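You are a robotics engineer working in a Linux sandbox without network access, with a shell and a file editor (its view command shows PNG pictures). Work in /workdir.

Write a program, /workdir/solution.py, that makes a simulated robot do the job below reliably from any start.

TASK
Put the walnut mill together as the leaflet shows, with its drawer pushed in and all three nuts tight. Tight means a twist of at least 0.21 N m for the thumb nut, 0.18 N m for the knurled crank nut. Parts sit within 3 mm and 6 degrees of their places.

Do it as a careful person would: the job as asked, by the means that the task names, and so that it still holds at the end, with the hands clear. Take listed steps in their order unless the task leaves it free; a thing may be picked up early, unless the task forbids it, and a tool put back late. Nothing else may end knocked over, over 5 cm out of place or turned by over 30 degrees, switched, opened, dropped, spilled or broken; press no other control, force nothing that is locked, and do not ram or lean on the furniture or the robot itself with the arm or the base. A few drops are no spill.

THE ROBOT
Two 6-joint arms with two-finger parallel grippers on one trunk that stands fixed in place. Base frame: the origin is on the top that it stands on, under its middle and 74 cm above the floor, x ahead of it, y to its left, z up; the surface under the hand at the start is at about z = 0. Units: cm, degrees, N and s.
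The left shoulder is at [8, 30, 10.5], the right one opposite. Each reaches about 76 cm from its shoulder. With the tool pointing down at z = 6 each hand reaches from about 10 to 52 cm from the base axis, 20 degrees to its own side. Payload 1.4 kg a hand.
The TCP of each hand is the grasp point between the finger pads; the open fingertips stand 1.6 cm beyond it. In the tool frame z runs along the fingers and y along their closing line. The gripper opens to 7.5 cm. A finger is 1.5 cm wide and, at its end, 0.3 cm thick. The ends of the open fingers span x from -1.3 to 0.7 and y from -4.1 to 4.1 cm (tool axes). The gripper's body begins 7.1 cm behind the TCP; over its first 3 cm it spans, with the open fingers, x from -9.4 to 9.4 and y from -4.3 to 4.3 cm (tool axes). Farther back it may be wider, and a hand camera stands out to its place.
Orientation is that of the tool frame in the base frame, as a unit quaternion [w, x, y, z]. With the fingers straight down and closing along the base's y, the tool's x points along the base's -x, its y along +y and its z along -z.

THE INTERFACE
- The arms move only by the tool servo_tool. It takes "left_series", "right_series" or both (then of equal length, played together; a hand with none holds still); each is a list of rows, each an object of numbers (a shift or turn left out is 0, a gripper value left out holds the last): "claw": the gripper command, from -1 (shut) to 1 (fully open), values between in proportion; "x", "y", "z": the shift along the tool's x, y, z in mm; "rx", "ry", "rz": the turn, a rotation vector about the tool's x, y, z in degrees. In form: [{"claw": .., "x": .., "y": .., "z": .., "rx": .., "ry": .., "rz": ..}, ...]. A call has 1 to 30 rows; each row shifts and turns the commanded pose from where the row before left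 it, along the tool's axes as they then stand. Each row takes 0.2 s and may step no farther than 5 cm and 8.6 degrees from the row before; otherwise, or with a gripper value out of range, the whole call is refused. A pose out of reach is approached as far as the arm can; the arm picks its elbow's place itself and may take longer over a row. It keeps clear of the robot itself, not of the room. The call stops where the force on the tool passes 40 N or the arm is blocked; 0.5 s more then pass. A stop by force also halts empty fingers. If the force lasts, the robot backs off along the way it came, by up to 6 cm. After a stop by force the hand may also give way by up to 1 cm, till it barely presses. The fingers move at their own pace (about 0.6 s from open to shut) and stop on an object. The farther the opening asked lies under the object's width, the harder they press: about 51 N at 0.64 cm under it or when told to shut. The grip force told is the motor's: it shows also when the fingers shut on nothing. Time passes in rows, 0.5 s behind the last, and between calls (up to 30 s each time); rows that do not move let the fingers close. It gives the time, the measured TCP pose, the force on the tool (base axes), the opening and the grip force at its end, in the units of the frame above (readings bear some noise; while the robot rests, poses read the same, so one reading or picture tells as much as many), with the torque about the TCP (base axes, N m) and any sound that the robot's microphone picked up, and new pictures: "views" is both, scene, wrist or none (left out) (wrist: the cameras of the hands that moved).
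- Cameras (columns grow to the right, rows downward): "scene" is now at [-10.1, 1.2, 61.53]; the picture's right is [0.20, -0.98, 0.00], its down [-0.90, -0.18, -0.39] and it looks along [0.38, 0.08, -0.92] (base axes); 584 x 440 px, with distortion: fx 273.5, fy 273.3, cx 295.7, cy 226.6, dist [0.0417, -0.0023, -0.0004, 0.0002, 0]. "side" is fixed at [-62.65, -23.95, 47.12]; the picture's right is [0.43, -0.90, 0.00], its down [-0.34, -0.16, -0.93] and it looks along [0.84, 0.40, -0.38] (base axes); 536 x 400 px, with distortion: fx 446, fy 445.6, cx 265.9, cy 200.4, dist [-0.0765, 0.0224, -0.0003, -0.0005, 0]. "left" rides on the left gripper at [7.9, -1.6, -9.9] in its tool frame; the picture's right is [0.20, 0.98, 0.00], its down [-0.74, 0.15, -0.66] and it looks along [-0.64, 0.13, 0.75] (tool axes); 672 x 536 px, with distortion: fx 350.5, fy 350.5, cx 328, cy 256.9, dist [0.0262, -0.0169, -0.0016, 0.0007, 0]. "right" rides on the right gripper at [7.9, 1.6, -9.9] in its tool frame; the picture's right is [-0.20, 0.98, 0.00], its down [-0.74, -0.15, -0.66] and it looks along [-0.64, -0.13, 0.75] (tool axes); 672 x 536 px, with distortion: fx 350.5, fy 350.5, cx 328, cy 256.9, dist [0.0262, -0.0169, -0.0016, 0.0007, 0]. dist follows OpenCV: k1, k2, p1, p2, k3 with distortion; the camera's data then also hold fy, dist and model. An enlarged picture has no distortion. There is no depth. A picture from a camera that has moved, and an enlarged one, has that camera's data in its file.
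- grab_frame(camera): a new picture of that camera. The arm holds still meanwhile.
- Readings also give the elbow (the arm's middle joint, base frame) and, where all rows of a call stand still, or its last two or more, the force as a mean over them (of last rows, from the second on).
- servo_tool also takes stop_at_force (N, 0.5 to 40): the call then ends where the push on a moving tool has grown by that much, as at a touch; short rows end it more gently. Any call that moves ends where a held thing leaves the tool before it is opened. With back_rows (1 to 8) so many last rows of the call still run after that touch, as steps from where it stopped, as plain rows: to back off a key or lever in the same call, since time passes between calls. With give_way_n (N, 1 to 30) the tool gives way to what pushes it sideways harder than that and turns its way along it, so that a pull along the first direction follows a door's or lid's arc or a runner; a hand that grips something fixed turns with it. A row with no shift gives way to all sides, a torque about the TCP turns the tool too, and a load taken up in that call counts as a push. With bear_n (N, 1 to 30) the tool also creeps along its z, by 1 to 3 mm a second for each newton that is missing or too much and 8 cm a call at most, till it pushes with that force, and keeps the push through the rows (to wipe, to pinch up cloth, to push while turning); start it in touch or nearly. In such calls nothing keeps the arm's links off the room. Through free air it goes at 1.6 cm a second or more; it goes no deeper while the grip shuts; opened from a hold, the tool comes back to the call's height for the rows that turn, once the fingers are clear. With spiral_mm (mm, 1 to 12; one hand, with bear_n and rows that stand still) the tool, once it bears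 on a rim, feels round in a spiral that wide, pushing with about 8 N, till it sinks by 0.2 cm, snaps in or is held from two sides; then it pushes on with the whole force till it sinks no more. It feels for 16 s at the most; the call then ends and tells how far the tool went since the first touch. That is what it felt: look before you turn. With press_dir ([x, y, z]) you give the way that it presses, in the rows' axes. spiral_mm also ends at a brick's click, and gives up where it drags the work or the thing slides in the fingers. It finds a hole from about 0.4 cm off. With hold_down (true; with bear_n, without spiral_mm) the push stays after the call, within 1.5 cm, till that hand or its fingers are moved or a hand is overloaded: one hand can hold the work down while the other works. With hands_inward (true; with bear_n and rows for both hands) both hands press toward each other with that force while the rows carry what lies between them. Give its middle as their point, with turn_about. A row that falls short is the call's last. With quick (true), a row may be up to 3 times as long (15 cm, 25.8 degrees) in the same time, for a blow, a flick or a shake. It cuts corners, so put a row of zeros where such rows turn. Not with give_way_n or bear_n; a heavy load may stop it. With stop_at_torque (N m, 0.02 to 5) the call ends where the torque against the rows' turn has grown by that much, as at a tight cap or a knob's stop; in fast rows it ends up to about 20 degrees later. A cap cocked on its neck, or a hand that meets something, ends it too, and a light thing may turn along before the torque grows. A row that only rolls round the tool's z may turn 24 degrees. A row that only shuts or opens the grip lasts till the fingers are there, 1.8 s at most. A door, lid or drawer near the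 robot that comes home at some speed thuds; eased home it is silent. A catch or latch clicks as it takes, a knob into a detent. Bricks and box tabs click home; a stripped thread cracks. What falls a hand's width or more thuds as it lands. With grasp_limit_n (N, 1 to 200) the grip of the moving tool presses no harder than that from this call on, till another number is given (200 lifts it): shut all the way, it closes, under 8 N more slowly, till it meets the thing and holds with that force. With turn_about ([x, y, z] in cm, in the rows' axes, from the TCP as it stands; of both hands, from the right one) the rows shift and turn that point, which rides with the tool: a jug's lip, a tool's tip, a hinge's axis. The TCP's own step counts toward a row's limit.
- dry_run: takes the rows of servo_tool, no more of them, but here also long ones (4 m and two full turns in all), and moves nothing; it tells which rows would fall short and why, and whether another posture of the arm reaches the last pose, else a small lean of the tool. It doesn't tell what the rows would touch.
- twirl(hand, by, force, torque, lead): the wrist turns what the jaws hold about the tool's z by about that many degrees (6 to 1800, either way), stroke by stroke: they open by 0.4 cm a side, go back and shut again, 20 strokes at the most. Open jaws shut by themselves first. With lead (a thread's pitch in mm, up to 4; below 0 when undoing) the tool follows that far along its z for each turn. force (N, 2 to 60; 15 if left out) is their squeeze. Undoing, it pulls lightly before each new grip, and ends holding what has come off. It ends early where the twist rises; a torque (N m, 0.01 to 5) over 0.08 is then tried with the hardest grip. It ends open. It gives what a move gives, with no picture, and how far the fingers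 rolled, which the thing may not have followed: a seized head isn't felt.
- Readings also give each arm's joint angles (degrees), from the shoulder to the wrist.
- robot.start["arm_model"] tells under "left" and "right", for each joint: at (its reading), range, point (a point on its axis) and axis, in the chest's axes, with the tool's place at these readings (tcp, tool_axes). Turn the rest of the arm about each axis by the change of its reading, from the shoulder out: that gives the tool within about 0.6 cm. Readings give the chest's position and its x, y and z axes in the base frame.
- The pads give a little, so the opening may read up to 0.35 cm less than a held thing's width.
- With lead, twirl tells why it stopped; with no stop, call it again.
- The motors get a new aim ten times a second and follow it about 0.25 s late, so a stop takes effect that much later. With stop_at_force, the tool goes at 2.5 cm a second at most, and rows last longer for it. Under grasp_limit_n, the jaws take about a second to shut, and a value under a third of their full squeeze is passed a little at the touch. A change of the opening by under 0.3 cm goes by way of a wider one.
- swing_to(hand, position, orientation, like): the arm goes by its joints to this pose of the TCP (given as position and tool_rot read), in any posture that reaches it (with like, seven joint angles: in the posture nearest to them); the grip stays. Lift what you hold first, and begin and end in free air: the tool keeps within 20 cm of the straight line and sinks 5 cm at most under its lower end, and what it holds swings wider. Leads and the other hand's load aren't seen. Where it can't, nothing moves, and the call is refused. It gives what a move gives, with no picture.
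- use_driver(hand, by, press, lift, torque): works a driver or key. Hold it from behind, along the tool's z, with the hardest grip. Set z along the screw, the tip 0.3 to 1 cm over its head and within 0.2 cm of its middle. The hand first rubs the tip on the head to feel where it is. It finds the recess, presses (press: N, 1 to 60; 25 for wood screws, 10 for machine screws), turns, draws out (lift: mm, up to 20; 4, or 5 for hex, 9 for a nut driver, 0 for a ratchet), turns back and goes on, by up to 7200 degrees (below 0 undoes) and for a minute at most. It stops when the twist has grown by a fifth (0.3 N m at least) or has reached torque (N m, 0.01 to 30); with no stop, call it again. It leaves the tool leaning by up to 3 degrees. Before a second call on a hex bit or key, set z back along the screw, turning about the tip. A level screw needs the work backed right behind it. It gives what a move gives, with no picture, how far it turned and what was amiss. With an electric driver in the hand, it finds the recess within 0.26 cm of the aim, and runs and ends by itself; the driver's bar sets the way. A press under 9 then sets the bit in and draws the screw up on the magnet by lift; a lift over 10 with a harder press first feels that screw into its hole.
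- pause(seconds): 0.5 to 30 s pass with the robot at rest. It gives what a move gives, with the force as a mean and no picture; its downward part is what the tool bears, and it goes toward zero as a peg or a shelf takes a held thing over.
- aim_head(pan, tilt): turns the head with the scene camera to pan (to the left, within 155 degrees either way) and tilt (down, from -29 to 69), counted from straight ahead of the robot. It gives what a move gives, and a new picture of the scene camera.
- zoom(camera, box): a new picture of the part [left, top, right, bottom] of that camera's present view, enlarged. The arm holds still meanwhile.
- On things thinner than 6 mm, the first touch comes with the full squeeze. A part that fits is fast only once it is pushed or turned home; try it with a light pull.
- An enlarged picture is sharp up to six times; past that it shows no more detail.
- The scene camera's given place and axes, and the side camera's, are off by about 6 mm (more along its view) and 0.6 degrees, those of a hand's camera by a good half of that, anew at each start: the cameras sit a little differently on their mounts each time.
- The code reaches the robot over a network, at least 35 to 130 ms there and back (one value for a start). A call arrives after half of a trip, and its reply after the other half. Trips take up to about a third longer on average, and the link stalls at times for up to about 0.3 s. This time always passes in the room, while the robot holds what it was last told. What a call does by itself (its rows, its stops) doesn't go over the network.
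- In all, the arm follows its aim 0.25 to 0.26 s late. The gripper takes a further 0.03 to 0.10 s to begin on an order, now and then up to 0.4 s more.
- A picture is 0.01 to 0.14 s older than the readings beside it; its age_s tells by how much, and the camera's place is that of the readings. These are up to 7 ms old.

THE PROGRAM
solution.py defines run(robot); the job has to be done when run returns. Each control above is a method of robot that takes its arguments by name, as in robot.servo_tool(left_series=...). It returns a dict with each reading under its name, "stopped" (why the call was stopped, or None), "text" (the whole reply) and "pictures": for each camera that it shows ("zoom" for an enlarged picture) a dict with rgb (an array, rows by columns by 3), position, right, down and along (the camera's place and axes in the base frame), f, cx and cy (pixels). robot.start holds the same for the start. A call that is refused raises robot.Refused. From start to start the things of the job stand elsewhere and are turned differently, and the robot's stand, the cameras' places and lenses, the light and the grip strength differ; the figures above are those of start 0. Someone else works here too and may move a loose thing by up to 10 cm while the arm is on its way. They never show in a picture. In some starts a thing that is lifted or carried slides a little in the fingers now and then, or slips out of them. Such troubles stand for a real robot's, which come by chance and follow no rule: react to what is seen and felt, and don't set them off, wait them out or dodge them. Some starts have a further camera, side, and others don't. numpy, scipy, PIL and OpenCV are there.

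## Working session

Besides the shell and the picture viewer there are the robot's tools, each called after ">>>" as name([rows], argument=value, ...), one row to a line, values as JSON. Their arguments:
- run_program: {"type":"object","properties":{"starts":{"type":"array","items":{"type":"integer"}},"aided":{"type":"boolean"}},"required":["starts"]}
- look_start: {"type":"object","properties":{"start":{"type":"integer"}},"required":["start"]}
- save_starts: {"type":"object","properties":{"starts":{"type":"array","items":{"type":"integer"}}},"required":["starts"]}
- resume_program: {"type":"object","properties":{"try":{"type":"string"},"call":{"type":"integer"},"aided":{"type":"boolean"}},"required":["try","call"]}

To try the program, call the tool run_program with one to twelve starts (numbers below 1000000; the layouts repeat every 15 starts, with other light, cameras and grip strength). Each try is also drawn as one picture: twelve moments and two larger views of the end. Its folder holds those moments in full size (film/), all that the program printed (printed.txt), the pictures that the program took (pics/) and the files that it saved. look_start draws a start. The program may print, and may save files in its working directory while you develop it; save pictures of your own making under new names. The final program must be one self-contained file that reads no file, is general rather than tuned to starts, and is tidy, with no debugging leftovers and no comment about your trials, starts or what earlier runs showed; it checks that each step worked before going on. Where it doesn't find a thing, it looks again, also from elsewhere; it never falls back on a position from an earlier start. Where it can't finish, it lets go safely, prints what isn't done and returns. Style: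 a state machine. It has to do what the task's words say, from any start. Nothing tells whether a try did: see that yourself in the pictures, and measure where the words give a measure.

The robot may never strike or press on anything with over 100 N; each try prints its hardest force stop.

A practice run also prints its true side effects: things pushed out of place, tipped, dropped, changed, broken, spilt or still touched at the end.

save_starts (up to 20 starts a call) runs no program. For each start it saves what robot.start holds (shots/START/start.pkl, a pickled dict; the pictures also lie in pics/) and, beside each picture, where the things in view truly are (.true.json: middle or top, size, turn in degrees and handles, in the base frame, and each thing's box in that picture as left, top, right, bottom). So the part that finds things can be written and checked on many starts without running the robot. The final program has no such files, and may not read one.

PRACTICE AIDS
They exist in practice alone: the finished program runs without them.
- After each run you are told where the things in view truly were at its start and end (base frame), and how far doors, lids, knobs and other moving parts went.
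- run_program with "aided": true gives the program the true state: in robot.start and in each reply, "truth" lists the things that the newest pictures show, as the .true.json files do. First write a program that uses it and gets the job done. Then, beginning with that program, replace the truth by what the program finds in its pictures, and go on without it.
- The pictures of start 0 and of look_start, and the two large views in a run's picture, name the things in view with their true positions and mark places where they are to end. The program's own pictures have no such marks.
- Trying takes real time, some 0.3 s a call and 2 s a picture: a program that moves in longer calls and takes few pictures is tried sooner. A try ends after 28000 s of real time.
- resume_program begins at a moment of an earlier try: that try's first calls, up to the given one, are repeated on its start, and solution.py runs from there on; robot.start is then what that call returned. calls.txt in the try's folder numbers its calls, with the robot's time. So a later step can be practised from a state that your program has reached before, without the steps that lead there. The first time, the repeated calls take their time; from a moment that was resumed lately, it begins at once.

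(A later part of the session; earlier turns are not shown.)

```bash
cd /workdir; cat src/s20_shapes.py src/s25_parts.py
```

```text
# ----------------------------------------------------------------------------
# Solid models: they give the edges to look for, what hides what, and clearances.
# ----------------------------------------------------------------------------

EDGE_STEP = 0.12


class Solid:
    """A primitive at a pose within its shape, less the primitives cut out of it."""

    def __init__(self, low, high, at, cuts, colour):
        self.low, self.high = np.asarray(low, float), np.asarray(high, float)
        self.at = np.eye(4) if at is None else at
        self.back = inverse(self.at)
        self.cuts, self.colour = cuts, colour

    def contains(self, points):
        inside = self.fills(apply(self.back, points))
        for cut in self.cuts:
            inside[inside] = ~cut.contains(points[inside])
        return inside

    def blocks(self, points, eye):
        """Which of the points this solid hides from the eye."""
        local = apply(self.back, points)
        ray = apply(self.back, eye) - local + 1e-9
        a, b = (self.low - local) / ray, (self.high - local) / ray
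        enter = np.maximum(np.minimum(a, b).max(1), 0)
        leave = np.minimum(np.maximum(a, b).min(1), 1)
        hit = leave > enter
        if hit.any():
            share = enter[hit, None] + (leave - enter)[hit, None] * np.linspace(0.01, 0.99, 24)
            hit[hit] = self.contains(points[hit, None] + share[..., None] * (eye - points[hit, None])).any(1)
        return hit

    def placed(self, points, tangents):
        points, tangents = np.vstack([np.zeros((0, 3))] + points), np.vstack([np.zeros((0, 3))] + tangents)
        return apply(self.at, points), tangents @ self.at[:3, :3].T

    def lines(self, pairs):
        points, tangents = [], []
        for a, b in pairs:
            n = max(1, round(norm(b - a) / EDGE_STEP))
            points.append(a + (b - a) * ((np.arange(n) + 0.5) / n)[:, None])
            tangents.append(np.tile(unit(b - a), (n, 1)))
        return self.placed(points, tangents)

    def outline(self, eye):
        return self.lines([])


class Prism(Solid):
    """The convex solid between two polygons whose corners correspond."""

    def __init__(self, first, second, at=None, cuts=(), colour=None):
        self.first, self.second = np.array(first, float), np.array(second, float)
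        self.corners = np.vstack([self.first, self.second])
        self.planes = np.unique(ConvexHull(self.corners).equations.round(6), axis=0)
        super().__init__(self.corners.min(0), self.corners.max(0), at, cuts, colour)

    def fills(self, local):
        return (local @ self.planes[:, :3].T < -self.planes[:, 3]).all(-1)

    def creases(self):
        a, b = self.first, self.second
        return self.lines([*zip(a, b), *zip(a, np.roll(a, 1, 0)), *zip(b, np.roll(b, 1, 0))])


def box(x, y, z, **more):
    """A box; each extent is a pair of bounds or a half width."""
    (x0, x1), (y0, y1), (z0, z1) = [e if isinstance(e, tuple) else (-e, e) for e in (x, y, z)]
    plan = [(x0, y0), (x1, y0), (x1, y1), (x0, y1)]
    return Prism([(*p, z0) for p in plan], [(*p, z1) for p in plan], **more)


class Lathe(Solid):
    """A solid of revolution about z, from (radius, height) pairs in rising order."""

    def __init__(self, *profile, at=None, cuts=(), colour=None):
        self.radii, self.heights = np.array(profile, float).T
        self.heights = self.heights + 1e-6 * np.arange(len(profile))
        r = self.radii.max()
        ring = np.array([heading(a) for a in range(0, 360, 20)])
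        self.corners = np.vstack([ring * r + UP * z for r, z in profile])
        super().__init__((-r, -r, self.heights[0]), (r, r, self.heights[-1]), at, cuts, colour)

    def fills(self, local):
        return np.hypot(local[..., 0], local[..., 1]) < np.interp(local[..., 2], self.heights, self.radii, 0, 0)

    def creases(self):
        points, tangents = [], []
        for r, z in zip(self.radii, self.heights):
            a = np.linspace(0, 2 * math.pi, max(12, round(2 * math.pi * r / EDGE_STEP)), endpoint=False)
            points.append(np.stack([r * np.cos(a), r * np.sin(a), z + 0 * a], 1))
            tangents.append(np.stack([-np.sin(a), np.cos(a), 0 * a], 1))
        return self.placed(points, tangents)

    def outline(self, eye):
        eye = apply(self.back, eye)
        pairs = []
        for r0, r1, z0, z1 in zip(self.radii, self.radii[1:], self.heights, self.heights[1:]):
            cosine = (r0 + (r1 - r0) * (eye[2] - z0) / (z1 - z0)) / max(norm(eye[:2]), 1e-6)
            if abs(cosine) < 1 and z1 - z0 > 0.15:
                for sign in (-1, 1):
                    way = heading(bearing(eye) + sign * math.degrees(math.acos(cosine)))
                    pairs.append((way * r0 + UP * z0, way * r1 + UP * z1))
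        return self.lines(pairs)


class Shape:
    """A union of solids. Edges within the vague solids are not looked for."""

    def __init__(self, *solids, vague=()):
        self.solids, self.vague = solids, vague
        self.corners = np.vstack([apply(s.at, s.corners) for s in solids])
        self.low, self.high = self.corners.min(0), self.corners.max(0)
        self.middle = (self.low + self.high) / 2
        self.radius = float(np.linalg.norm(self.corners - self.middle, axis=1).max())
        self.cell = min(0.3, self.radius / 20)

    def contains(self, points):
        return np.any([s.contains(points) for s in self.solids], 0)

    def on_surface(self, pieces, creased):
        """Of candidate edge points, those on the surface, with tangents and outward directions."""
        points, tangents = (np.vstack(column) for column in zip(*pieces))
        u = np.cross(tangents, (0.53, 0.31, 0.79))
        u /= np.linalg.norm(u, axis=1, keepdims=True)
        a = np.linspace(0, 2 * math.pi, 36 if creased else 8, endpoint=False)[:, None]
        around = u[:, None] * np.cos(a) + np.cross(tangents, u)[:, None] * np.sin(a)
        inside = self.contains(points[:, None] + 0.015 * around)
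        share = inside.mean(1)
        keep = (share > 0.05) & (share < 0.95) & (abs(share - 0.5) > 0.09 if creased else True)
        for solid in self.vague:
            keep &= ~solid.contains(points)
        out = -(around * inside[..., None]).sum(1)[keep]
        return points[keep], tangents[keep], out / (np.linalg.norm(out, axis=1, keepdims=True) + 1e-9)

    @cached_property
    def creases(self):
        return self.on_surface([p.creases() for s in self.solids for p in (s, *s.cuts)], True)

    def edges(self, eye):
        outline = self.on_surface([s.outline(eye) for s in self.solids], False)
        return [np.vstack(pair) for pair in zip(self.creases, outline)]

    def blocks(self, points, eye):
        ray = points - eye
        share = np.clip(ray @ (self.middle - eye) / (ray ** 2).sum(1), 0, 1)
        open_ = np.flatnonzero(np.linalg.norm(eye + share[:, None] * ray - self.middle, axis=1) < self.radius)
        hidden = np.zeros(len(points), bool)
        for solid in self.solids:
            if len(open_):
                hit = solid.blocks(points[open_], eye)
                hidden[open_[hit]] = True
                open_ = open_[~hit]
        return hidden

    @cached_property
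    def field(self):
        """The first grid point, the signed distances on the grid, and points on the skin."""
        half = np.ceil(((self.high - self.low) / 2 + 1.5) / self.cell)
        axes = [m + self.cell * np.arange(-n, n + 1) for m, n in zip(self.middle, half)]
        grid = np.stack(np.meshgrid(*axes, indexing="ij"), -1)
        inside = self.contains(grid)
        depth = ndimage.distance_transform_edt(inside)
        signed = np.where(inside, 0.5 - depth, ndimage.distance_transform_edt(~inside) - 0.5) * self.cell
        skin = grid[depth == 1]
        skin = skin[np.argsort(-np.linalg.norm(skin - self.middle, axis=1))]
        first = np.unique(np.floor(skin / (self.radius / 3.2)), axis=0, return_index=True)[1]
        return grid[0, 0, 0].copy(), signed.astype(np.float32), skin[first]

    @property
    def skin(self):
        return self.field[2]

    def distance(self, points):
        origin, signed, _ = self.field
        index = (points - origin) / self.cell
        held = np.clip(index, 0, np.array(signed.shape) - 1)
        near = ndimage.map_coordinates(signed, held.T, order=1)
        return near + 0.8 * self.cell * np.linalg.norm(index - held, axis=1)


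class Balls:
    """A rough shape of spheres."""

    def __init__(self, centres, radii):
        self.centres, self.radii = centres, radii

    def blocks(self, points, eye):
        offsets = self.centres - eye
        apart = np.linalg.norm(offsets, axis=1) > self.radii + 2
        length = np.linalg.norm(points - eye, axis=1, keepdims=True)
        along = (points - eye) / length @ offsets[apart].T
        aside = (offsets[apart] ** 2).sum(1) - along ** 2
        return ((aside < self.radii[apart] ** 2) & (along > 0) & (along < length)).any(1)

    def distance(self, points):
        return (cdist(points, self.centres) - self.radii).min(1)


# ----------------------------------------------------------------------------
# The mill's parts. Each has its origin on its axis, at its lower end; the front is toward -y.
# ----------------------------------------------------------------------------

POSTS = (5.38, -5.38)


def rod(radius, low, high, **more):
    return Lathe((radius, low), (radius, high), **more)


def nut_shape(radius, bore, colour):
    return Shape(Lathe((0.92, 0), (0.92, 0.5), (radius, 0.5), (radius, 1.4), cuts=[rod(bore, 0, 1.4)], colour=colour))


BASE = Shape(
    box(7.47, (-11.48, 6.36), (0, 1.52), colour="red wood"),
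    box(6.21, 6.03, (1.52, 9.3), cuts=[box(4.6, (-7, 5), (1.5, 6.0)), rod(2.1, 5, 9.4)], colour="red wood"),
    box(6.86, 6.43, (9.3, 9.8), cuts=[rod(2.0, 9.3, 9.8)], colour="green"),
    rod(3.5, 9.8, 10.6, cuts=[rod(2.69, 9.8, 10.6), box(0.47, 4, (9.8, 10.601))], colour="green"),
    rod(0.88, 6.2, 7.8, cuts=[rod(0.45, 6.6, 7.8)], colour="brass"),
    *[Lathe((0.4, 9.8), (0.4, 18.7), (0.3, 18.85), at=shift(x), colour="steel") for x in POSTS])
DRAWER = Shape(
    box(4.4, (-3.8, 6.65), (0, 3.95), cuts=[box(4.05, (-3.45, 6.3), (0.3, 3.95))], colour="pale wood"),
    box(5.2, (-4.6, -3.8), (0, 4.5), colour="red wood"),
    Lathe((0.9, -6.65), (0.9, -5.75), (0.4, -5.75), (0.4, -4.6), at=shift(z=2.4) @ rot_x(-90), colour="brass"))
RING = Shape(
    rod(2.6, 0, 2, cuts=[rod(1.85, 0, 2)], colour="iron"),
    *[box(0.39, reach, (0, 0.8), colour="iron") for reach in ((2.5, 3.3), (-3.3, -2.5))])
SPINDLE = Shape(
    Lathe((0.4, 0), (0.4, 3.1), (1.65, 3.1), (0.85, 5.5), (0.6, 5.5), (0.6, 12.6), colour="steel"),
    box(0.4, 0.4, (12.6, 13.3), colour="steel"),
    rod(0.3, 13.3, 14.9, colour="steel"))
HOPPER = Shape(Lathe((3.3, 0), (3.3, 1.2), (3.1, 1.2), (4.3, 4.2), (4.3, 5.4), colour="cream",
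                     cuts=[Lathe((2.68, 0), (2.68, 1.2), (4.0, 4.2), (4.0, 5.4))]))
BRIDGE = Shape(box(6.8, 1.5, (0, 1), cuts=[rod(0.96, 0, 1), *[rod(0.48, 0, 1, at=shift(x)) for x in POSTS]],
                   colour="green"))
BUSHING = Shape(Lathe((0.87, 0), (0.87, 1), (1.3, 1), (1.3, 2.1), cuts=[rod(0.65, 0, 2.1)], colour="brass"))
CRANK = Shape(
    rod(1.3, 0, 0.8, cuts=[box(0.43, 0.43, (0, 0.8))], colour="green"),
    box((0.9, 9.3), 0.82, (0, 0.7), colour="green"),
    Lathe((0.6, 0.7), (1.26, 2.15), (1.26, 3.75), (0.8, 4.4), at=shift(8.25), colour="pale wood"))
THUMB_NUT = nut_shape(1.48, 0.48, "black")
CRANK_NUT = nut_shape(1.27, 0.385, "steel")
BLOCK = Shape(box(3.5, 3.5, (0, 3), cuts=[rod(0.48, 0, 3)], colour="pale wood"))
```

```bash
cd /workdir; cat src/s28_frames.py src/s30_fit.py
```

```text
# ----------------------------------------------------------------------------
# Where things are: a tree of frames, estimated together by one Kalman filter.
# ----------------------------------------------------------------------------


class Belief:
    """The joint covariance of all frames that are in doubt."""

    def __init__(self):
        self.slots = {}
        self.covariance = np.zeros((0, 0))

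    def widen(self, frame, covariance):
        if frame not in self.slots:
            self.slots[frame] = slice(len(self.covariance), len(self.covariance) + len(covariance))
            self.covariance = np.pad(self.covariance, (0, len(covariance)))
        self.covariance[self.slots[frame], self.slots[frame]] += covariance

    def fade(self, frame, keep):
        if frame in self.slots:
            self.covariance[:, self.slots[frame]] *= keep
            self.covariance.T[:, self.slots[frame]] *= keep

    def freedom(self, frames):
        """How the frames' twists, and all estimates with them, follow from independent unit errors."""
        choice = np.zeros((6 * len(frames), len(self.covariance)))
        for k, frame in enumerate(frames):
            choice[6 * k:6 * k + 6, self.slots[frame]] = frame.basis
        values, axes = np.linalg.eigh(choice @ self.covariance @ choice.T)
        axes, sizes = axes[:, values > 1e-8], np.sqrt(values[values > 1e-8])
        return axes * sizes, self.covariance @ choice.T @ axes / sizes

    def update(self, gain, state, covariance):
        for frame, slot in self.slots.items():
            frame.nudge(gain[slot] @ state)
        self.covariance += gain @ (covariance - np.eye(len(state))) @ gain.T
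        self.covariance = (self.covariance + self.covariance.T) / 2


class Frame:
    """A pose that hangs on a parent frame. The one without a parent is the robot's base."""

    basis = np.eye(6)

    def __init__(self, parent=None, local=None):
        self.parent, self.local = parent, np.eye(4) if local is None else local
        self.belief = Belief() if parent is None else parent.belief

    @property
    def world(self):
        return self.local if self.parent is None else self.parent.world @ self.local

    @property
    def place(self):
        return self.world[:3, 3].copy()

    def within(self, other):
        return inverse(other.world) @ self.world

    def hangs_on(self, other):
        return self is other or (self.parent is not None and self.parent.hangs_on(other))

    def nudge(self, change):
        self.local = self.local @ twisted(change)

    def put(self, parent, world=None):
        """Hangs it on a parent, where it is or at a new pose, free of doubt."""
        self.local = inverse(parent.world) @ (self.world if world is None else world)
        self.parent = parent
        self.belief.fade(self, 0.0)
        return self

    @contextmanager
    def imagined(self, world):
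        """Has it at another pose for a while."""
        local, self.local = self.local, inverse(self.parent.world) @ world
        yield
        self.local = local

    def loosen(self, along, about, axes=None):
        """Adds doubt: so much along and about its own axes, or those of a given pose."""
        spread = np.diag(np.r_[np.broadcast_to(along, 3), np.broadcast_to(about, 3)])
        if axes is not None:
            spread = twist_map(inverse(axes) @ self.world) @ spread
        self.belief.widen(self, spread @ spread.T)
        return self

    def loosen_flat(self, along, about):
        """Adds the doubt of a thing that may have slid on the table."""
        return self.loosen((along, along, 0), (0, 0, about), shift(*self.place))


class Body(Frame):
    def __init__(self, shape, parent, local=None):
        super().__init__(parent, local)
        self.shape = shape

    @property
    def middle(self):
        return apply(self.world, self.shape.middle)

    @property
    def corners(self):
        return apply(self.world, self.shape.corners)

    def distance(self, points):
        return self.shape.distance(apply(inverse(self.world), points))


class Hand(Frame):
    """The true tool pose: the motors' reading, corrected by what the pictures have taught about the arm.

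    The errors are a passing twist, the misplacement of the stand and of each link, and each joint's offset and sag.
    """

    PASSING = np.repeat((0.06, 0.15), 3)
    LASTING = np.concatenate([np.repeat((0.7, 0.8) + 6 * (0.3, 0.3), 3), np.repeat((1.4, 1.0), 6)])

    def __init__(self, side, base, reading):
        super().__init__(base, reading)
        self.side, self.reading = side, reading
        self.errors = np.zeros(6 + len(self.LASTING))
        self.belief.widen(self, np.diag(np.r_[self.PASSING, self.LASTING] ** 2))
        self.read(reading)

    def slopes(self, reading):
        q = solve(self.side, reading)
        *frames, tool = links(self.side, q)
        by_joint = jacobian(self.side, q)
        own = np.kron(np.eye(2), tool[:3, :3].T) @ by_joint
        by_link = [twist_map(inverse(frame) @ tool) for frame in (shift(*ROOT[self.side]), *frames)]
        return np.hstack([np.eye(6), *by_link, own, own * by_joint[2] / 0.35])

    def read(self, reading):
        distance, angle = gap(self.reading, reading)
        keep = np.ones(len(self.errors))
        keep[:6] = 0.95 * math.exp(-distance / 25 - angle / 60)
        self.errors *= keep
        self.belief.fade(self, keep)
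        self.belief.widen(self, np.diag((1 - keep ** 2) * np.r_[self.PASSING, self.LASTING] ** 2))
        self.reading, self.basis = reading, self.slopes(reading)
        self.nudge(0.0)

    def nudge(self, change):
        self.errors += change
        self.local = self.reading @ twisted(self.basis @ self.errors)

    def shake(self, along, about):
        """Adds passing doubt."""
        self.belief.widen(self, np.diag(np.r_[np.repeat((along, about), 3), 0 * self.LASTING] ** 2))

    def reading_for(self, true):
        reading = true @ inverse(twisted(self.basis @ self.errors))
        for _ in range(2):
            reading = true @ inverse(twisted(self.slopes(reading) @ self.errors))
        return reading


# ----------------------------------------------------------------------------
# Fitting the models' edges to pictures.
# ----------------------------------------------------------------------------

BINS = 12
RANDOM = np.random.default_rng(0)


class Picture:
    """A picture without distortion, taken from a camera frame (x right, y down, z along)."""

    def __init__(self, rgb, focal, centre, camera):
        self.rgb, self.focal, self.centre, self.camera = rgb, focal, np.asarray(centre, float), camera
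        self.size = np.array(rgb.shape[1::-1])
        self.masked = np.zeros(rgb.shape[:2], np.uint8)

    @cached_property
    def tones(self):
        level = max(float(np.percentile(self.rgb[::4, ::4, 1], 90)), 40.0)
        return cv2.GaussianBlur(np.sqrt(self.rgb.astype(np.float32) / level + 0.04), (0, 0), 0.8)

    @cached_property
    def edge_gaps(self):
        """At half size, for each direction of an edge's normal, the distance to the nearest such edge."""
        edges, angle = find_edges(cv2.pyrDown(self.tones))
        gaps = [cv2.distanceTransform((~(edges & (abs(wrap(angle - 180 * k / BINS, 180)) < 17))).astype(np.uint8),
                                      cv2.DIST_L2, 3) for k in range(BINS)]
        return np.minimum(2 * np.array(gaps), 500)

    def project(self, points):
        seen = apply(inverse(self.camera.world), points)
        depth = np.maximum(seen[..., 2:], 0.01)
        return seen[..., :2] / depth * self.focal + self.centre, depth[..., 0]

    def shows(self, pixels, border=3):
        inside = ((pixels > border) & (pixels < self.size - 1 - border)).all(-1)
        at = pixels[inside].round().astype(int)
        inside[inside] = self.masked[at[:, 1], at[:, 0]] == 0
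        return inside


def find_edges(tones):
    """Thin edges above the picture's own grain, and the direction of the gradient."""
    dx, dy = cv2.Sobel(tones, cv2.CV_32F, 1, 0) / 8, cv2.Sobel(tones, cv2.CV_32F, 0, 1) / 8
    xx, yy, xy = (dx * dx).mean(2), (dy * dy).mean(2), (dx * dy).mean(2)
    angle = 0.5 * np.arctan2(2 * xy, xx - yy)
    strength = np.sqrt(np.hypot(xx - yy, 2 * xy))
    floor = 10000 * float(np.clip(2.2 * np.percentile(strength[::2, ::2], 40), 0.004, 0.009))
    edges = cv2.Canny((10000 * strength * np.cos(angle)).astype(np.int16),
                      (10000 * strength * np.sin(angle)).astype(np.int16), floor, 2 * floor, L2gradient=True)
    return edges > 0, np.degrees(angle)


class Sight:
    """The edge points of one body that one picture should show."""

    def __init__(self, picture, body, occluders, most=420):
        self.picture, self.body = picture, body
        world, eye = body.world, picture.camera.place
        points, tangents, out = body.shape.edges(apply(inverse(world), eye))
        pixels, depth = picture.project(apply(world, points))
        length = np.linalg.norm(picture.project(apply(world, points + EDGE_STEP * tangents))[0] - pixels, axis=1)
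        length = np.minimum(length, 40) * (picture.shows(pixels) & (depth > 2))
        spacing = max(3.0, length.sum() / (2 * most))
        keep = np.flatnonzero(np.diff(np.floor(np.cumsum(length) / spacing), prepend=0))
        for other in [body] + [o for o in occluders if o is not body]:
            back = inverse(other.world)
            keep = keep[~other.shape.blocks(apply(back @ world, points[keep] + 0.04 * out[keep]), apply(back, eye))]
        self.points, self.tangents = points[keep], tangents[keep]
        self.likely = np.zeros(len(keep))

    @property
    def matched(self):
        return self.likely > 0.3

    def linearise(self, loose):
        """Pixels, their derivatives by the fit's state, and pixels per cm."""
        points = apply(self.body.world, self.points)
        camera = self.picture.camera
        pixels, depth = self.picture.project(points)
        slope = (pixels - self.picture.centre) / self.picture.focal
        axes = camera.world[:3, :3].T
        scale = self.picture.focal / depth
        by_point = (axes[None, :2] - slope[..., None] * axes[2]) * scale[:, None, None]
        by_twist = np.concatenate([by_point, np.radians(np.cross(points[:, None], by_point))], 2)
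        twists = sum((self.body.hangs_on(frame) - camera.hangs_on(frame)) * twist_map(inverse(frame.world)) @ spread
                     for frame, spread in loose.items())
        return pixels, by_twist @ twists, scale

    def normals(self):
        world = self.body.world
        along = (self.picture.project(apply(world, self.points + 0.01 * self.tangents))[0]
                 - self.picture.project(apply(world, self.points))[0])
        along /= np.linalg.norm(along, axis=1, keepdims=True) + 1e-12
        return np.stack([-along[:, 1], along[:, 0]], 1)

    def probe(self, pixels, reach):
        """Notes the picture's edges across each model edge: their offsets and how marked they are."""
        self.origin, self.normal = pixels, self.normals()
        along = np.stack([self.normal[:, 1], -self.normal[:, 0]], 1)
        steps = np.arange(-reach - 2, reach + 3)
        line = pixels[:, None] + steps[:, None] * self.normal[:, None]
        profile = np.mean([cv2.remap(self.picture.tones, (line + k * along[:, None]).astype(np.float32), None,
                                     cv2.INTER_LINEAR, borderMode=cv2.BORDER_REPLICATE)
                           for k in (-3, -1.5, 0, 1.5, 3)], 0)
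        slope = np.sqrt(((profile[:, 2:] - profile[:, :-2]) ** 2).mean(2)) / 2
        before, here, after = slope[:, :-2], slope[:, 1:-1], slope[:, 2:]
        grain = float(np.clip(4 * np.percentile(slope, 35), 0.006, 0.02))
        marked = ((here > before) & (here >= after)) * here ** 3 / (here ** 3 + grain ** 3)
        marked *= (here / (here.max(1, keepdims=True) + 1e-9)) ** 0.4
        offset = steps[2:-2] + np.clip(0.5 * (after - before) / np.maximum(2 * here - before - after, 1e-9), -1, 1)
        best = np.argsort(-marked, axis=1)[:, :4]
        self.offset, self.marked = np.take_along_axis(offset, best, 1), np.take_along_axis(marked, best, 1)

    def match(self, pixels, width):
        """For each point, how far off the likeliest edge lies. Notes how likely it is."""
        miss = self.offset - ((pixels - self.origin) * self.normal).sum(1)[:, None]
        likely = self.marked * np.exp(-0.5 * (miss / width[:, None]) ** 2)
        pick = np.arange(len(miss)), likely.argmax(1)
        self.likely = likely[pick]
        return miss[pick]


class Fit:
    """Moves the frames, within their doubt, until the bodies' edges lie on the pictures' edges."""

    def __init__(self, pairs, occluders=()):
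        self.pairs, self.occluders = pairs, occluders
        self.belief = pairs[0][1].belief
        frames = [f for f in self.belief.slots if any(b.hangs_on(f) != p.camera.hangs_on(f) for p, b in pairs)]
        self.prior = self.belief.covariance.copy()
        spread, self.gain = self.belief.freedom(frames)
        self.loose = dict(zip(frames, spread.reshape(len(frames), 6, -1)))
        self.first = {frame: frame.local.copy() for frame in frames}
        self.state = np.zeros(spread.shape[1])
        self.firmness = np.eye(len(self.state))
        self.look()

    def look(self):
        sights = [Sight(picture, body, self.occluders) for picture, body in self.pairs]
        self.sights = [s for s in sights if len(s.points) > 3]

    def set_state(self, state):
        self.state = state
        for frame, spread in self.loose.items():
            frame.local = self.first[frame] @ twisted(spread @ state)

    def undo(self):
        for frame in self.loose:
            frame.local = self.first[frame]
        return self

    def accept(self):
        self.undo()
        self.belief.covariance = self.prior
        self.belief.update(self.gain, self.state, np.linalg.inv(self.firmness))
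        return self

    def search(self, count=1500):
        """Anneals a cloud of guesses on the edge distances, then refines the best of them."""
        terms = []
        for sight in self.sights:
            pixels, slopes, _ = sight.linearise(self.loose)
            normal = sight.normals()
            bins = np.round(np.arctan2(normal[:, 1], normal[:, 0]) * BINS / math.pi).astype(int) % BINS
            some = slice(None, None, 1 + sum(len(s.points) for s in self.sights) // 260)
            terms.append((sight.picture.edge_gaps, pixels[some], slopes[some], bins[some]))
        if not terms:
            return self
        slopes = np.concatenate([t[2] for t in terms]).reshape(-1, len(self.state))
        stiffness, axes = np.linalg.eigh(2 * slopes.T @ slopes / len(slopes))
        axes, stiffness = axes[:, stiffness > 1], stiffness[stiffness > 1]
        width = max(math.sqrt(stiffness.sum()) / 3.5, 3.0)
        here = self.state @ axes
        cloud = RANDOM.normal(size=(2 * count, len(stiffness))) * 1.2 - here
        cloud[0] = 0
        while len(stiffness):
            score = -0.004 * ((cloud + here) ** 2).sum(1)
            for gaps, pixels, slope, bins in terms:
                shifts = cloud @ (slope @ axes).reshape(-1, len(stiffness)).T
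                at = (pixels + shifts.reshape(len(cloud), -1, 2)) / 2 + 0.5
                column = np.clip(at[..., 0].astype(int), 0, gaps.shape[2] - 1)
                row = np.clip(at[..., 1].astype(int), 0, gaps.shape[1] - 1)
                score += (1 / (1 + (gaps[bins, row, column] / width) ** 2)).sum(1) * 2 / len(slopes)
            cloud = np.tile(cloud[np.argsort(-score)[:count // 15]], (15, 1))
            if width < 2.5:
                break
            width *= 0.7
            scatter = RANDOM.normal(size=cloud.shape) / np.sqrt(stiffness / (0.8 * width) ** 2 + 3)
            cloud[count // 15:] += scatter[count // 15:]
        self.set_state(self.state + axes @ cloud[0])
        self.look()
        return self.refine()

    def refine(self, widths=(6.0, 3.0, 1.5)):
        for width in widths:
            for step in range(4):
                self.firmness, pull = np.eye(len(self.state)), -self.state
                for sight in self.sights:
                    pixels, slopes, scale = sight.linearise(self.loose)
                    if step == 0:
                        sight.probe(pixels, int(2.5 * width) + 3)
                    miss = sight.match(pixels, np.hypot(width * 0.85 ** step, 0.012 * scale))
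                    weight = sight.likely / (sight.likely + 0.2) / (2 * np.hypot(0.6, 0.02 * scale)) ** 2
                    rows = np.einsum("nc,nck->nk", sight.normal, slopes)
                    self.firmness += rows.T @ (rows * weight[:, None])
                    pull = pull + rows.T @ (weight * miss)
                self.set_state(self.state + np.linalg.solve(self.firmness, pull))
        return self

    def support(self, body=None, picture=None):
        """The share of the expected edge points that were found, on a body and what hangs on it."""
        matched = [s.matched for s in self.sights
                   if (body is None or s.body.hangs_on(body)) and picture in (None, s.picture)]
        return sum(m.sum() for m in matched) / (sum(len(m) for m in matched) + 5)


def agreement(sights):
    return sum(s.likely.sum() for s in sights) / (sum(len(s.likely) for s in sights) + 5)


def find_turn(pictures, part, occluders):
    """Turns an almost round part about its axis until its marks lie on the pictures' edges."""
    shape, period = part.kind.marks
    marks, first, scores = Body(shape, part), part.local, []
    angles = wrap(np.arange(0, period, 3.0), period)
    for angle in angles:
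        part.local = first @ rot_z(angle)
        sights = [sight for sight in (Sight(picture, marks, occluders, 60) for picture in pictures) if len(sight.points) > 3]
        for sight in sights:
            pixels, depth = sight.picture.project(apply(marks.world, sight.points))
            sight.probe(pixels, 6)
            sight.match(pixels, np.hypot(1.0, 0.025 * sight.picture.focal / depth))
        scores.append(agreement(sights))
    part.local = first
    if max(scores) > scores[0] + 0.04:
        part.local = first @ rot_z(angles[np.argmax(scores)])
        part.loosen(0.03, (0.5, 0.5, 3.0))
    return part.local is not first
```

```bash
cd /workdir; cat src/s40_arm.py src/s45_kinds.py src/s47_steps.py
```

```text
# ----------------------------------------------------------------------------
# The robot: its cameras, and its arms with their rough shapes.
# ----------------------------------------------------------------------------

FULL_OPENING = 7.5
PAD = vec(-0.25, 0, 1.05)
# A finger's sections: z, its x at the straight and the sloping edge, its y at the inner and the outer face.
FINGER_SECTIONS = np.array([(-6.3, 0.43, -7.5, 0.43, 2.97), (-0.96, 0.46, -3.09, 0.07, 0.75), (1.6, 0.46, -0.7, 0, 0.28)])


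def finger_shape(sign):
    rims = [[(x0, sign * y0, z), (x1, sign * y0, z), (x1, sign * y1, z), (x0, sign * y1, z)]
            for z, x0, x1, y0, y1 in FINGER_SECTIONS]
    return Shape(Prism(*rims[:2]), Prism(*rims[1:]), vague=[box(9, 9, (-9, -4.6)), box((-9, -4.5), 9, 9)])


def finger_balls():
    """Points on both shut fingers, each with the room it should keep: x, y, z, radius, side."""
    out = []
    for z, count in ((1.6, 3), (0.9, 3), (0.1, 4), (-0.96, 4), (-2.1, 5), (-3.4, 5), (-4.8, 5), (-6.3, 5)):
        x0, x1, y0, y1 = (np.interp(z, FINGER_SECTIONS[:, 0], column) for column in FINGER_SECTIONS.T[1:])
        out += [(x, sign * y, z, 0.09 * (1.6 - z) + 0.09 * max(-1 - z, 0), sign)
                for x in np.linspace(x0, x1, count) for y in (y0, y1) for sign in (1, -1)]
    return np.array(out)


def ball_rows(*rows):
    """Spheres in rows of (link, first centre, last centre, radius, count): x, y, z, radius, link."""
    return np.array([(*centre, radius, link) for link, first, last, radius, count in rows
                     for centre in np.linspace(first, last, count)])


def arm_balls(side):
    lens = vec(8.6, -1.7 if side == "left" else 1.7, -10.8)
    return ball_rows(
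        (0, (0, 0, -7.5), (1.5, 0, 0.5), 4.9, 3), (1, (0, 0, 5), (0, 0, 18), 3.9, 5),
        (1, (0, 0, 22), (0, 0, 26.4), 5.2, 2), (2, (0.5, 0, 5), (5, 0, 5.5), 5.4, 2), (2, (10, 0, 6), (19, 0, 6), 3.3, 4),
        (3, (0, 0, 0), (0, 0, 0), 4.6, 1), (3, (3, 0, -3.5), (6.5, 0, -7.4), 3.7, 3), (4, (0, 0, 0), (3, 0, 0), 3.5, 2),
        (5, (0, 0, -2), (0, 0, -6), 3.4, 3),
        *[(6, (x, -4.2, -8.2), (x, 4.2, -8.2), 1.6, 5) for x in (-8.3, -5.6, -2.9, -0.2)],
        (6, (-0.5, 0, -11), lens - (2.5, 0, 0), 1.2, 4), (6, lens, lens, 2.2, 1))


FINGERS = {sign: finger_shape(sign) for sign in (1, -1)}
FINGER_BALLS = finger_balls()
ARM_BALLS = {side: arm_balls(side) for side in SIDES}
POLE_BALLS = ball_rows((0, (0, 0, 1), (0, 0, 4), 5.6, 2), (0, (0, 0, 8.5), (0, 0, 8.5), 4.2, 1),
                       (0, (0, 0, 11), (-17, 0, 53), 2.3, 17))


def ball_centres(side, q):
    """The arm's spheres in one or many postures."""
    balls = ARM_BALLS[side]
    return np.concatenate([apply(frame, balls[balls[:, 4] == k, :3]) for k, frame in enumerate(links(side, q))], -2)


def camera_pose(shot):
    u, _, v = np.linalg.svd(np.array([shot["right"], shot["down"], shot["along"]], float).T)
    return pose(u @ v, shot["position"])


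class Camera(Frame):
    def __init__(self, robot, name, mount, local):
        super().__init__(mount, local)
        self.robot, self.name = robot, name
        self.view = self.develop(robot.start["pictures"][name])

    def develop(self, shot):
        rgb, centre = np.asarray(shot["rgb"]), (shot["cx"], shot["cy"])
        if "dist" not in shot:
            return Picture(rgb, shot["f"], centre, self)
        lens, ideal = (np.array([[shot["f"], 0, centre[0]], [0, f, centre[1]], [0, 0, 1]]) for f in (shot["fy"], shot["f"]))
        rgb, filled = (cv2.undistort(image, lens, np.array(shot["dist"], float), None, ideal)
                       for image in (rgb, np.full(rgb.shape[:2], 255, np.uint8)))
        picture = Picture(rgb, shot["f"], centre, self)
        picture.masked = cv2.dilate((filled < 255).astype(np.uint8), np.ones((9, 9), np.uint8))
        return picture

    def whole(self):
        return self.develop(self.robot.grab_frame(camera=self.name)["pictures"][self.name])

    def enlarged(self, low, high):
        part = [int(v) for v in (*np.maximum(low, 0), *np.minimum(high, self.view.size))]
        return self.develop(self.robot.zoom(camera=self.name, box=part)["pictures"]["zoom"])

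    def close_up(self, point, radius):
        """An enlarged picture of a ball around a point, or the whole view if that is as good."""
        pixel, depth = self.view.project(point)
        size = self.view.size
        half = size * max(radius * self.view.focal / depth / size[1], 1 / 12)
        if half[0] > 0.42 * size[0]:
            return self.whole()
        middle = np.clip(pixel, half, size - half)
        return self.enlarged(middle - half, middle + half)


class Arm:
    """One arm. Its poses are true ones, but for told, the motors' last order, and aim, the reading that it should give."""

    def __init__(self, robot, side, base):
        self.robot, self.side = robot, side
        self.aim = self.told = read_tool(robot.start, side)
        self.hand = Hand(side, base, self.aim)
        self.camera = Camera(robot, side, self.hand, inverse(self.aim) @ camera_pose(robot.start["pictures"][side]))
        self.camera.loosen((0.2, 0.2, 0.4), 0.25)
        self.fingers = {sign: Body(shape, self.hand) for sign, shape in FINGERS.items()}
        self.bulk = Body(None, base)
        self.held = None
        self.note(robot.start)

    def note(self, reply):
        self.reply = reply
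        self.hand.read(read_tool(reply, self.side))
        self.width = reply[self.side + "_gripper_width"]
        for sign, finger in self.fingers.items():
            finger.local = shift(y=sign * self.width / 2)
        self.bulk.shape = Balls(ball_centres(self.side, self.posture), ARM_BALLS[self.side][:, 3])

    @property
    def posture(self):
        return solve(self.side, self.hand.world)

    @property
    def pad(self):
        return apply(self.hand.world, PAD)

    @property
    def lag(self):
        """How far the pads stay off their aim; contact shows in it, as the joints are soft."""
        return apply(self.hand.reading, PAD) - apply(self.aim, PAD)

    @property
    def twist(self):
        """The torque against a clockwise turn about the vertical, with the joints' friction in it."""
        return self.reply[self.side + "_torque"][2]

    def order_for(self, aim):
        return pose(aim @ inverse(self.aim) @ self.told, (aim + self.told - self.aim)[:3, 3])

    def send(self, aims, openings=(), **options):
        """Plays one row for each aim, with the opening of the same number. Tells whether it went through."""
        for first in range(0, len(aims), 30):
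            some = aims[first:first + 30]
            orders = [self.told, *map(self.order_for, some)]
            rows = [row_between(a, b) for a, b in zip(orders, orders[1:])]
            for row, opening in zip(rows, openings[first:]):
                if opening is not None:
                    row["claw"] = float(np.clip(2 * opening / FULL_OPENING - 1, -1, 1))
            self.note(self.robot.servo_tool(**{self.side + "_series": rows}, **options))
            if self.reply["stopped"] or "short" in self.reply["text"]:
                self.aim = self.told = self.hand.reading
                return False
            self.aim, self.told = some[-1], orders[-1]
        return True

    def aims_along(self, poses, step=4.0):
        aims = [self.aim]
        for goal in map(self.hand.reading_for, poses):
            start = aims[-1]
            distance, angle = gap(start, goal)
            count = max(1, math.ceil(max(distance / step, angle / 8.0)))
            aims += [blend(start, goal, (k + 1) / count) for k in range(count)]
        return aims[1:]

    def press(self, *poses, step=0.25, **options):
        """Moves through poses where the hand or its load may touch something."""
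        return self.send(self.aims_along(poses, step), **options)

    def move(self, *poses, step=1.5, **options):
        """Moves through poses in free air and eases out. Tells whether it arrived."""
        aims = self.aims_along(poses, step)
        before = aims[-2] if len(aims) > 1 else self.aim
        if gap(before, aims[-1])[0] > 0.4:
            aims[-1:-1] = [blend(before, aims[-1], share) for share in (0.6, 0.9)]
        arrived, most = self.send(aims, **options), 1.9 if self.held else 1.0
        if arrived and norm(self.lag) > 0.6 * most:
            self.send([self.aim] * 3)
        if not arrived or norm(self.lag) > most:
            return False
        self.aim = self.hand.reading
        return True

    def relax(self, opening=None):
        """Stops pushing, then sets the fingers."""
        self.send([blend(self.aim, self.hand.reading, share) for share in (1 / 3, 2 / 3, 1, 1)], [None] * 3 + [opening])

    def open(self, opening):
        self.send([self.aim], [opening])

    def shut(self, force=200):
        self.send([self.aim] * 2, [0.0], grasp_limit_n=force)


# ----------------------------------------------------------------------------
# How each part can lie and be held.
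# ----------------------------------------------------------------------------

ROUND = np.arange(0, 360, 10)
LEANS = np.arange(-180, 180, 5)


class Kind:
    """A kind of part.

    turns: the turns about its axis that make no difference to a hand.
    pinches: where the pads may hold it: (pose with y along the closing line, width, how poor a hold it is).
    tips: how it can lie on the table, as turns from upright; the usual way comes first.
    marks: the shape by which an almost round part shows its turn, and after how many degrees that repeats.
    """

    def __init__(self, name, shape, turns, pinches, tips, marks=None):
        self.name, self.shape, self.pinches, self.marks = name, shape, pinches, marks
        self.round = turns is ROUND
        self.turns = rot_z(np.array(turns, float))
        self.rests = [moved(tip, -UP * apply(tip, shape.corners)[:, 2].min()) for tip in tips]

    def alike(self, places):
        return (np.array(places)[:, None] @ self.turns).reshape(-1, 4, 4)

    @cached_property
    def grasps(self):
        """The tool's poses on the part, with their widths and costs."""
        found = []
        for pinch, width, cost in self.pinches:
            tools = pinch @ rot_y(-LEANS) @ DOWN @ shift(*-PAD)
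            fingers = FINGER_BALLS[:, :3] + np.outer(FINGER_BALLS[:, 4], (0, width / 2 + 0.3, 0))
            palm = ARM_BALLS["left"][ARM_BALLS["left"][:, 4] == 6]
            room = self.shape.distance(apply(tools, palm[:, :3]).reshape(-1, 3)).reshape(len(tools), -1) - palm[:, 3]
            clear = ~self.shape.contains(apply(tools, fingers)).any(1) & (room.min(1) > 0.8)
            found += [(tool, width, cost) for tool in tools[clear]]
        return [np.array(column) for column in zip(*found)]


def both_ways(*pinches):
    return [(at @ rot_z(angle), width, cost) for at, width, cost in pinches for angle in (0, 180)]


def across(width, *heights):
    """Pinches across a round part; the first height is the best."""
    return [(shift(z=z), width, 0.3 * k) for k, z in enumerate(heights)]


UPRIGHT, UPSIDE_DOWN, ON_EDGE = np.eye(4), rot_y(180), rot_y(90)
DRAWER_KNOB, CRANK_KNOB = vec(0, -6.65, 2.4), vec(8.25, 0, 3.0)
KINDS = {kind.name: kind for kind in (
    Kind("base", BASE, [0], [], [UPRIGHT]),
    Kind("block", BLOCK, [0, 90, 180, 270], [], [UPRIGHT]),
    Kind("drawer", DRAWER, [0],
         both_ways(*[(shift(x, -4.03, 3.3), 1.15, 0.1 * abs(x)) for x in (-1.5, 0, 1.5)],
                   *[(flat_pose(x, -0.8, 90, 2.8), 0.35, 0.4) for x in (-4.22, 4.22)], (flat_pose(0, -6.2, 90, 2.4), 1.8, 4.0)),
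         [UPRIGHT, UPSIDE_DOWN @ rot_x(3), ON_EDGE @ rot_z(-4.4), rot_y(-90) @ rot_z(4.4), rot_x(-90)]),
    Kind("burr ring", RING, [0, 180],
         [(flat_pose(0, 0, angle, 1.8), 5.2, 0.0) for angle in range(0, 180, 15)]
         + [(rot_z(angle) @ shift(0, y, 1.8), 0.75, 0.7) for angle in range(0, 180, 15) for y in (-2.22, 2.22)]
         + [(shift(z=0.6) @ rot_z(90), 5.2, 1.0)],
         [UPRIGHT, UPSIDE_DOWN, ON_EDGE], (Shape(*RING.solids[1:], vague=[rod(2.65, -1, 3)]), 180)),
    Kind("spindle", SPINDLE, ROUND, across(1.2, 9.0, 10.2, 11.4, 7.8, 12.1, 6.8), [rot_y(96.5)], (Shape(SPINDLE.solids[1]), 90)),
    Kind("hopper", HOPPER, ROUND, [(shift(0, y, 4.95), 0.3, 0.0) for y in (-4.15, 4.15)] + [(shift(z=0.5), 6.6, 2.0)],
         [UPRIGHT, UPSIDE_DOWN, rot_y(76.6)]),
    Kind("bridge", BRIDGE, [0, 180], [(shift(x, 0, 0.95), 3.0, 0.15 * abs(x)) for x in (-2.5, 0, 2.5)],
         [UPRIGHT, rot_x(90)]),
    Kind("bushing", BUSHING, ROUND, across(2.6, 1.98, 1.2), [UPRIGHT, UPSIDE_DOWN, ON_EDGE]),
    Kind("thumb nut", THUMB_NUT, ROUND, across(2.96, 1.1, 0.4), [UPRIGHT, UPSIDE_DOWN, ON_EDGE]),
    Kind("crank", CRANK, [0],
         both_ways(*[(flat_pose(0, 0, angle, 0.92), 2.6, abs(angle) / 60) for angle in (-24, -12, 0, 12, 24)],
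                   *[(shift(x, 0, 0.9), 1.64, 0.1 * x) for x in (2.8, 4.8)],
                   *[(shift(*CRANK_KNOB) @ rot_z(angle), 2.52, 1.5) for angle in range(0, 180, 12)]),
         [UPRIGHT, rot_y(158.5), rot_x(90), rot_x(-90)]),
    Kind("crank nut", CRANK_NUT, ROUND, across(2.54, 1.1, 0.4), [UPRIGHT, UPSIDE_DOWN, ON_EDGE]))}


class Part(Body):
    def __init__(self, kind, base):
        super().__init__(kind.shape, base)
        self.kind = kind
        self.found = False


# ----------------------------------------------------------------------------
# The leaflet's steps.
# ----------------------------------------------------------------------------


# Where a close fit begins: its distance from the seat, its play, the part that guides it, and the free way before it.
Gate = namedtuple("Gate", "start play guide lead", defaults=("base", 0.35))


class Step:
    """A part goes to a seat on a holder, through some gates.

    mouth: how much of the fit a picture should show.
    way: from where it comes, in the mill's axes.
    short: how far from the seat the hand lets go; it is pushed or screwed from there.
    twist: what makes a nut tight.
    wiggle: how far it is turned to and fro where it does not go in.
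    """

    def __init__(self, name, holder, seat, mouth, *gates, way=UP, short=0.0, twist=0.0, wiggle=1.5):
        self.name, self.holder, self.seat, self.mouth, self.gates = name, holder, seat, mouth, gates
        self.way, self.short, self.twist, self.wiggle = way, short, twist, wiggle
        self.hover, self.within = gates[0].start + 1.3, 0.12 if short else 0.4

    def offset(self, mill, distance):
        """The move from the seat to a point of the way; a level way runs just above its floor."""
        return shift(*mill[:3, :3] @ self.way * distance + UP * 0.27 * (1 - self.way[2]))

    def approach(self, mill):
        return moved(self.offset(mill, self.hover + 1.2), UP * 2.5 * (1 - self.way[2]))

    def moves(self, mill):
        """The moves that the part must be free to make from its seat."""
        distances = np.linspace(self.short, self.hover, 2 + int((self.hover - self.short) / 4))
        return [self.offset(mill, distance) for distance in distances] + [self.approach(mill)]

    def holds(self, off, most):
        """Whether a pose, seen from the seat, is straight and on the way no farther out than so much."""
        out = off[:3, 3] @ self.way
        aside = norm(off[:3, 3] - out * self.way)
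        return -0.3 < out < most and aside < 0.35 + 0.08 * self.short and tilt_of(off) < 6 + 20 * self.twist


STEPS = (
    Step("drawer", "base", shift(0, -2.23, 1.52), 9.0, Gate(10.45, 0.2), way=vec(0, -1, 0), short=6.5),
    Step("burr ring", "base", shift(z=9.8), 4.5, Gate(0.8, 0.08), wiggle=3.0),
    Step("spindle", "base", shift(z=6.6), 8.0, Gate(5.2, 1.0), Gate(2.0, 0.15, "burr ring"), Gate(1.2, 0.06)),
    Step("hopper", "base", shift(z=10.6), 6.0, Gate(10.9, 0.6), Gate(1.2, 0.08, "burr ring")),
    Step("bridge", "base", shift(z=16.0), 7.0, Gate(5.5, 0.5, "spindle"), Gate(3.9, 0.25, "spindle"),
         Gate(3.2, 0.3, "spindle"), Gate(2.85, 0.08, lead=0.15), Gate(0.6, 0.06)),
    Step("bushing", "base", shift(z=16.0), 3.0, Gate(5.5, 0.25, "spindle"), Gate(3.9, 0.1, "spindle"),
         Gate(3.2, 0.08, "spindle"), Gate(1.0, 0.08, "bridge")),
    *[Step("thumb nut", "base", shift(x, 0, 17.0), 2.8, Gate(1.8, 0.08), short=0.75, twist=0.21) for x in POSTS],
    Step("crank", "spindle", shift(z=12.6), 6.0, Gate(2.3, 0.13, "spindle"), Gate(0.7, 0.05, "spindle"), wiggle=7.0),
    Step("crank nut", "spindle", shift(z=13.4), 2.8, Gate(1.5, 0.08, "spindle"), short=0.75, twist=0.18))
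```

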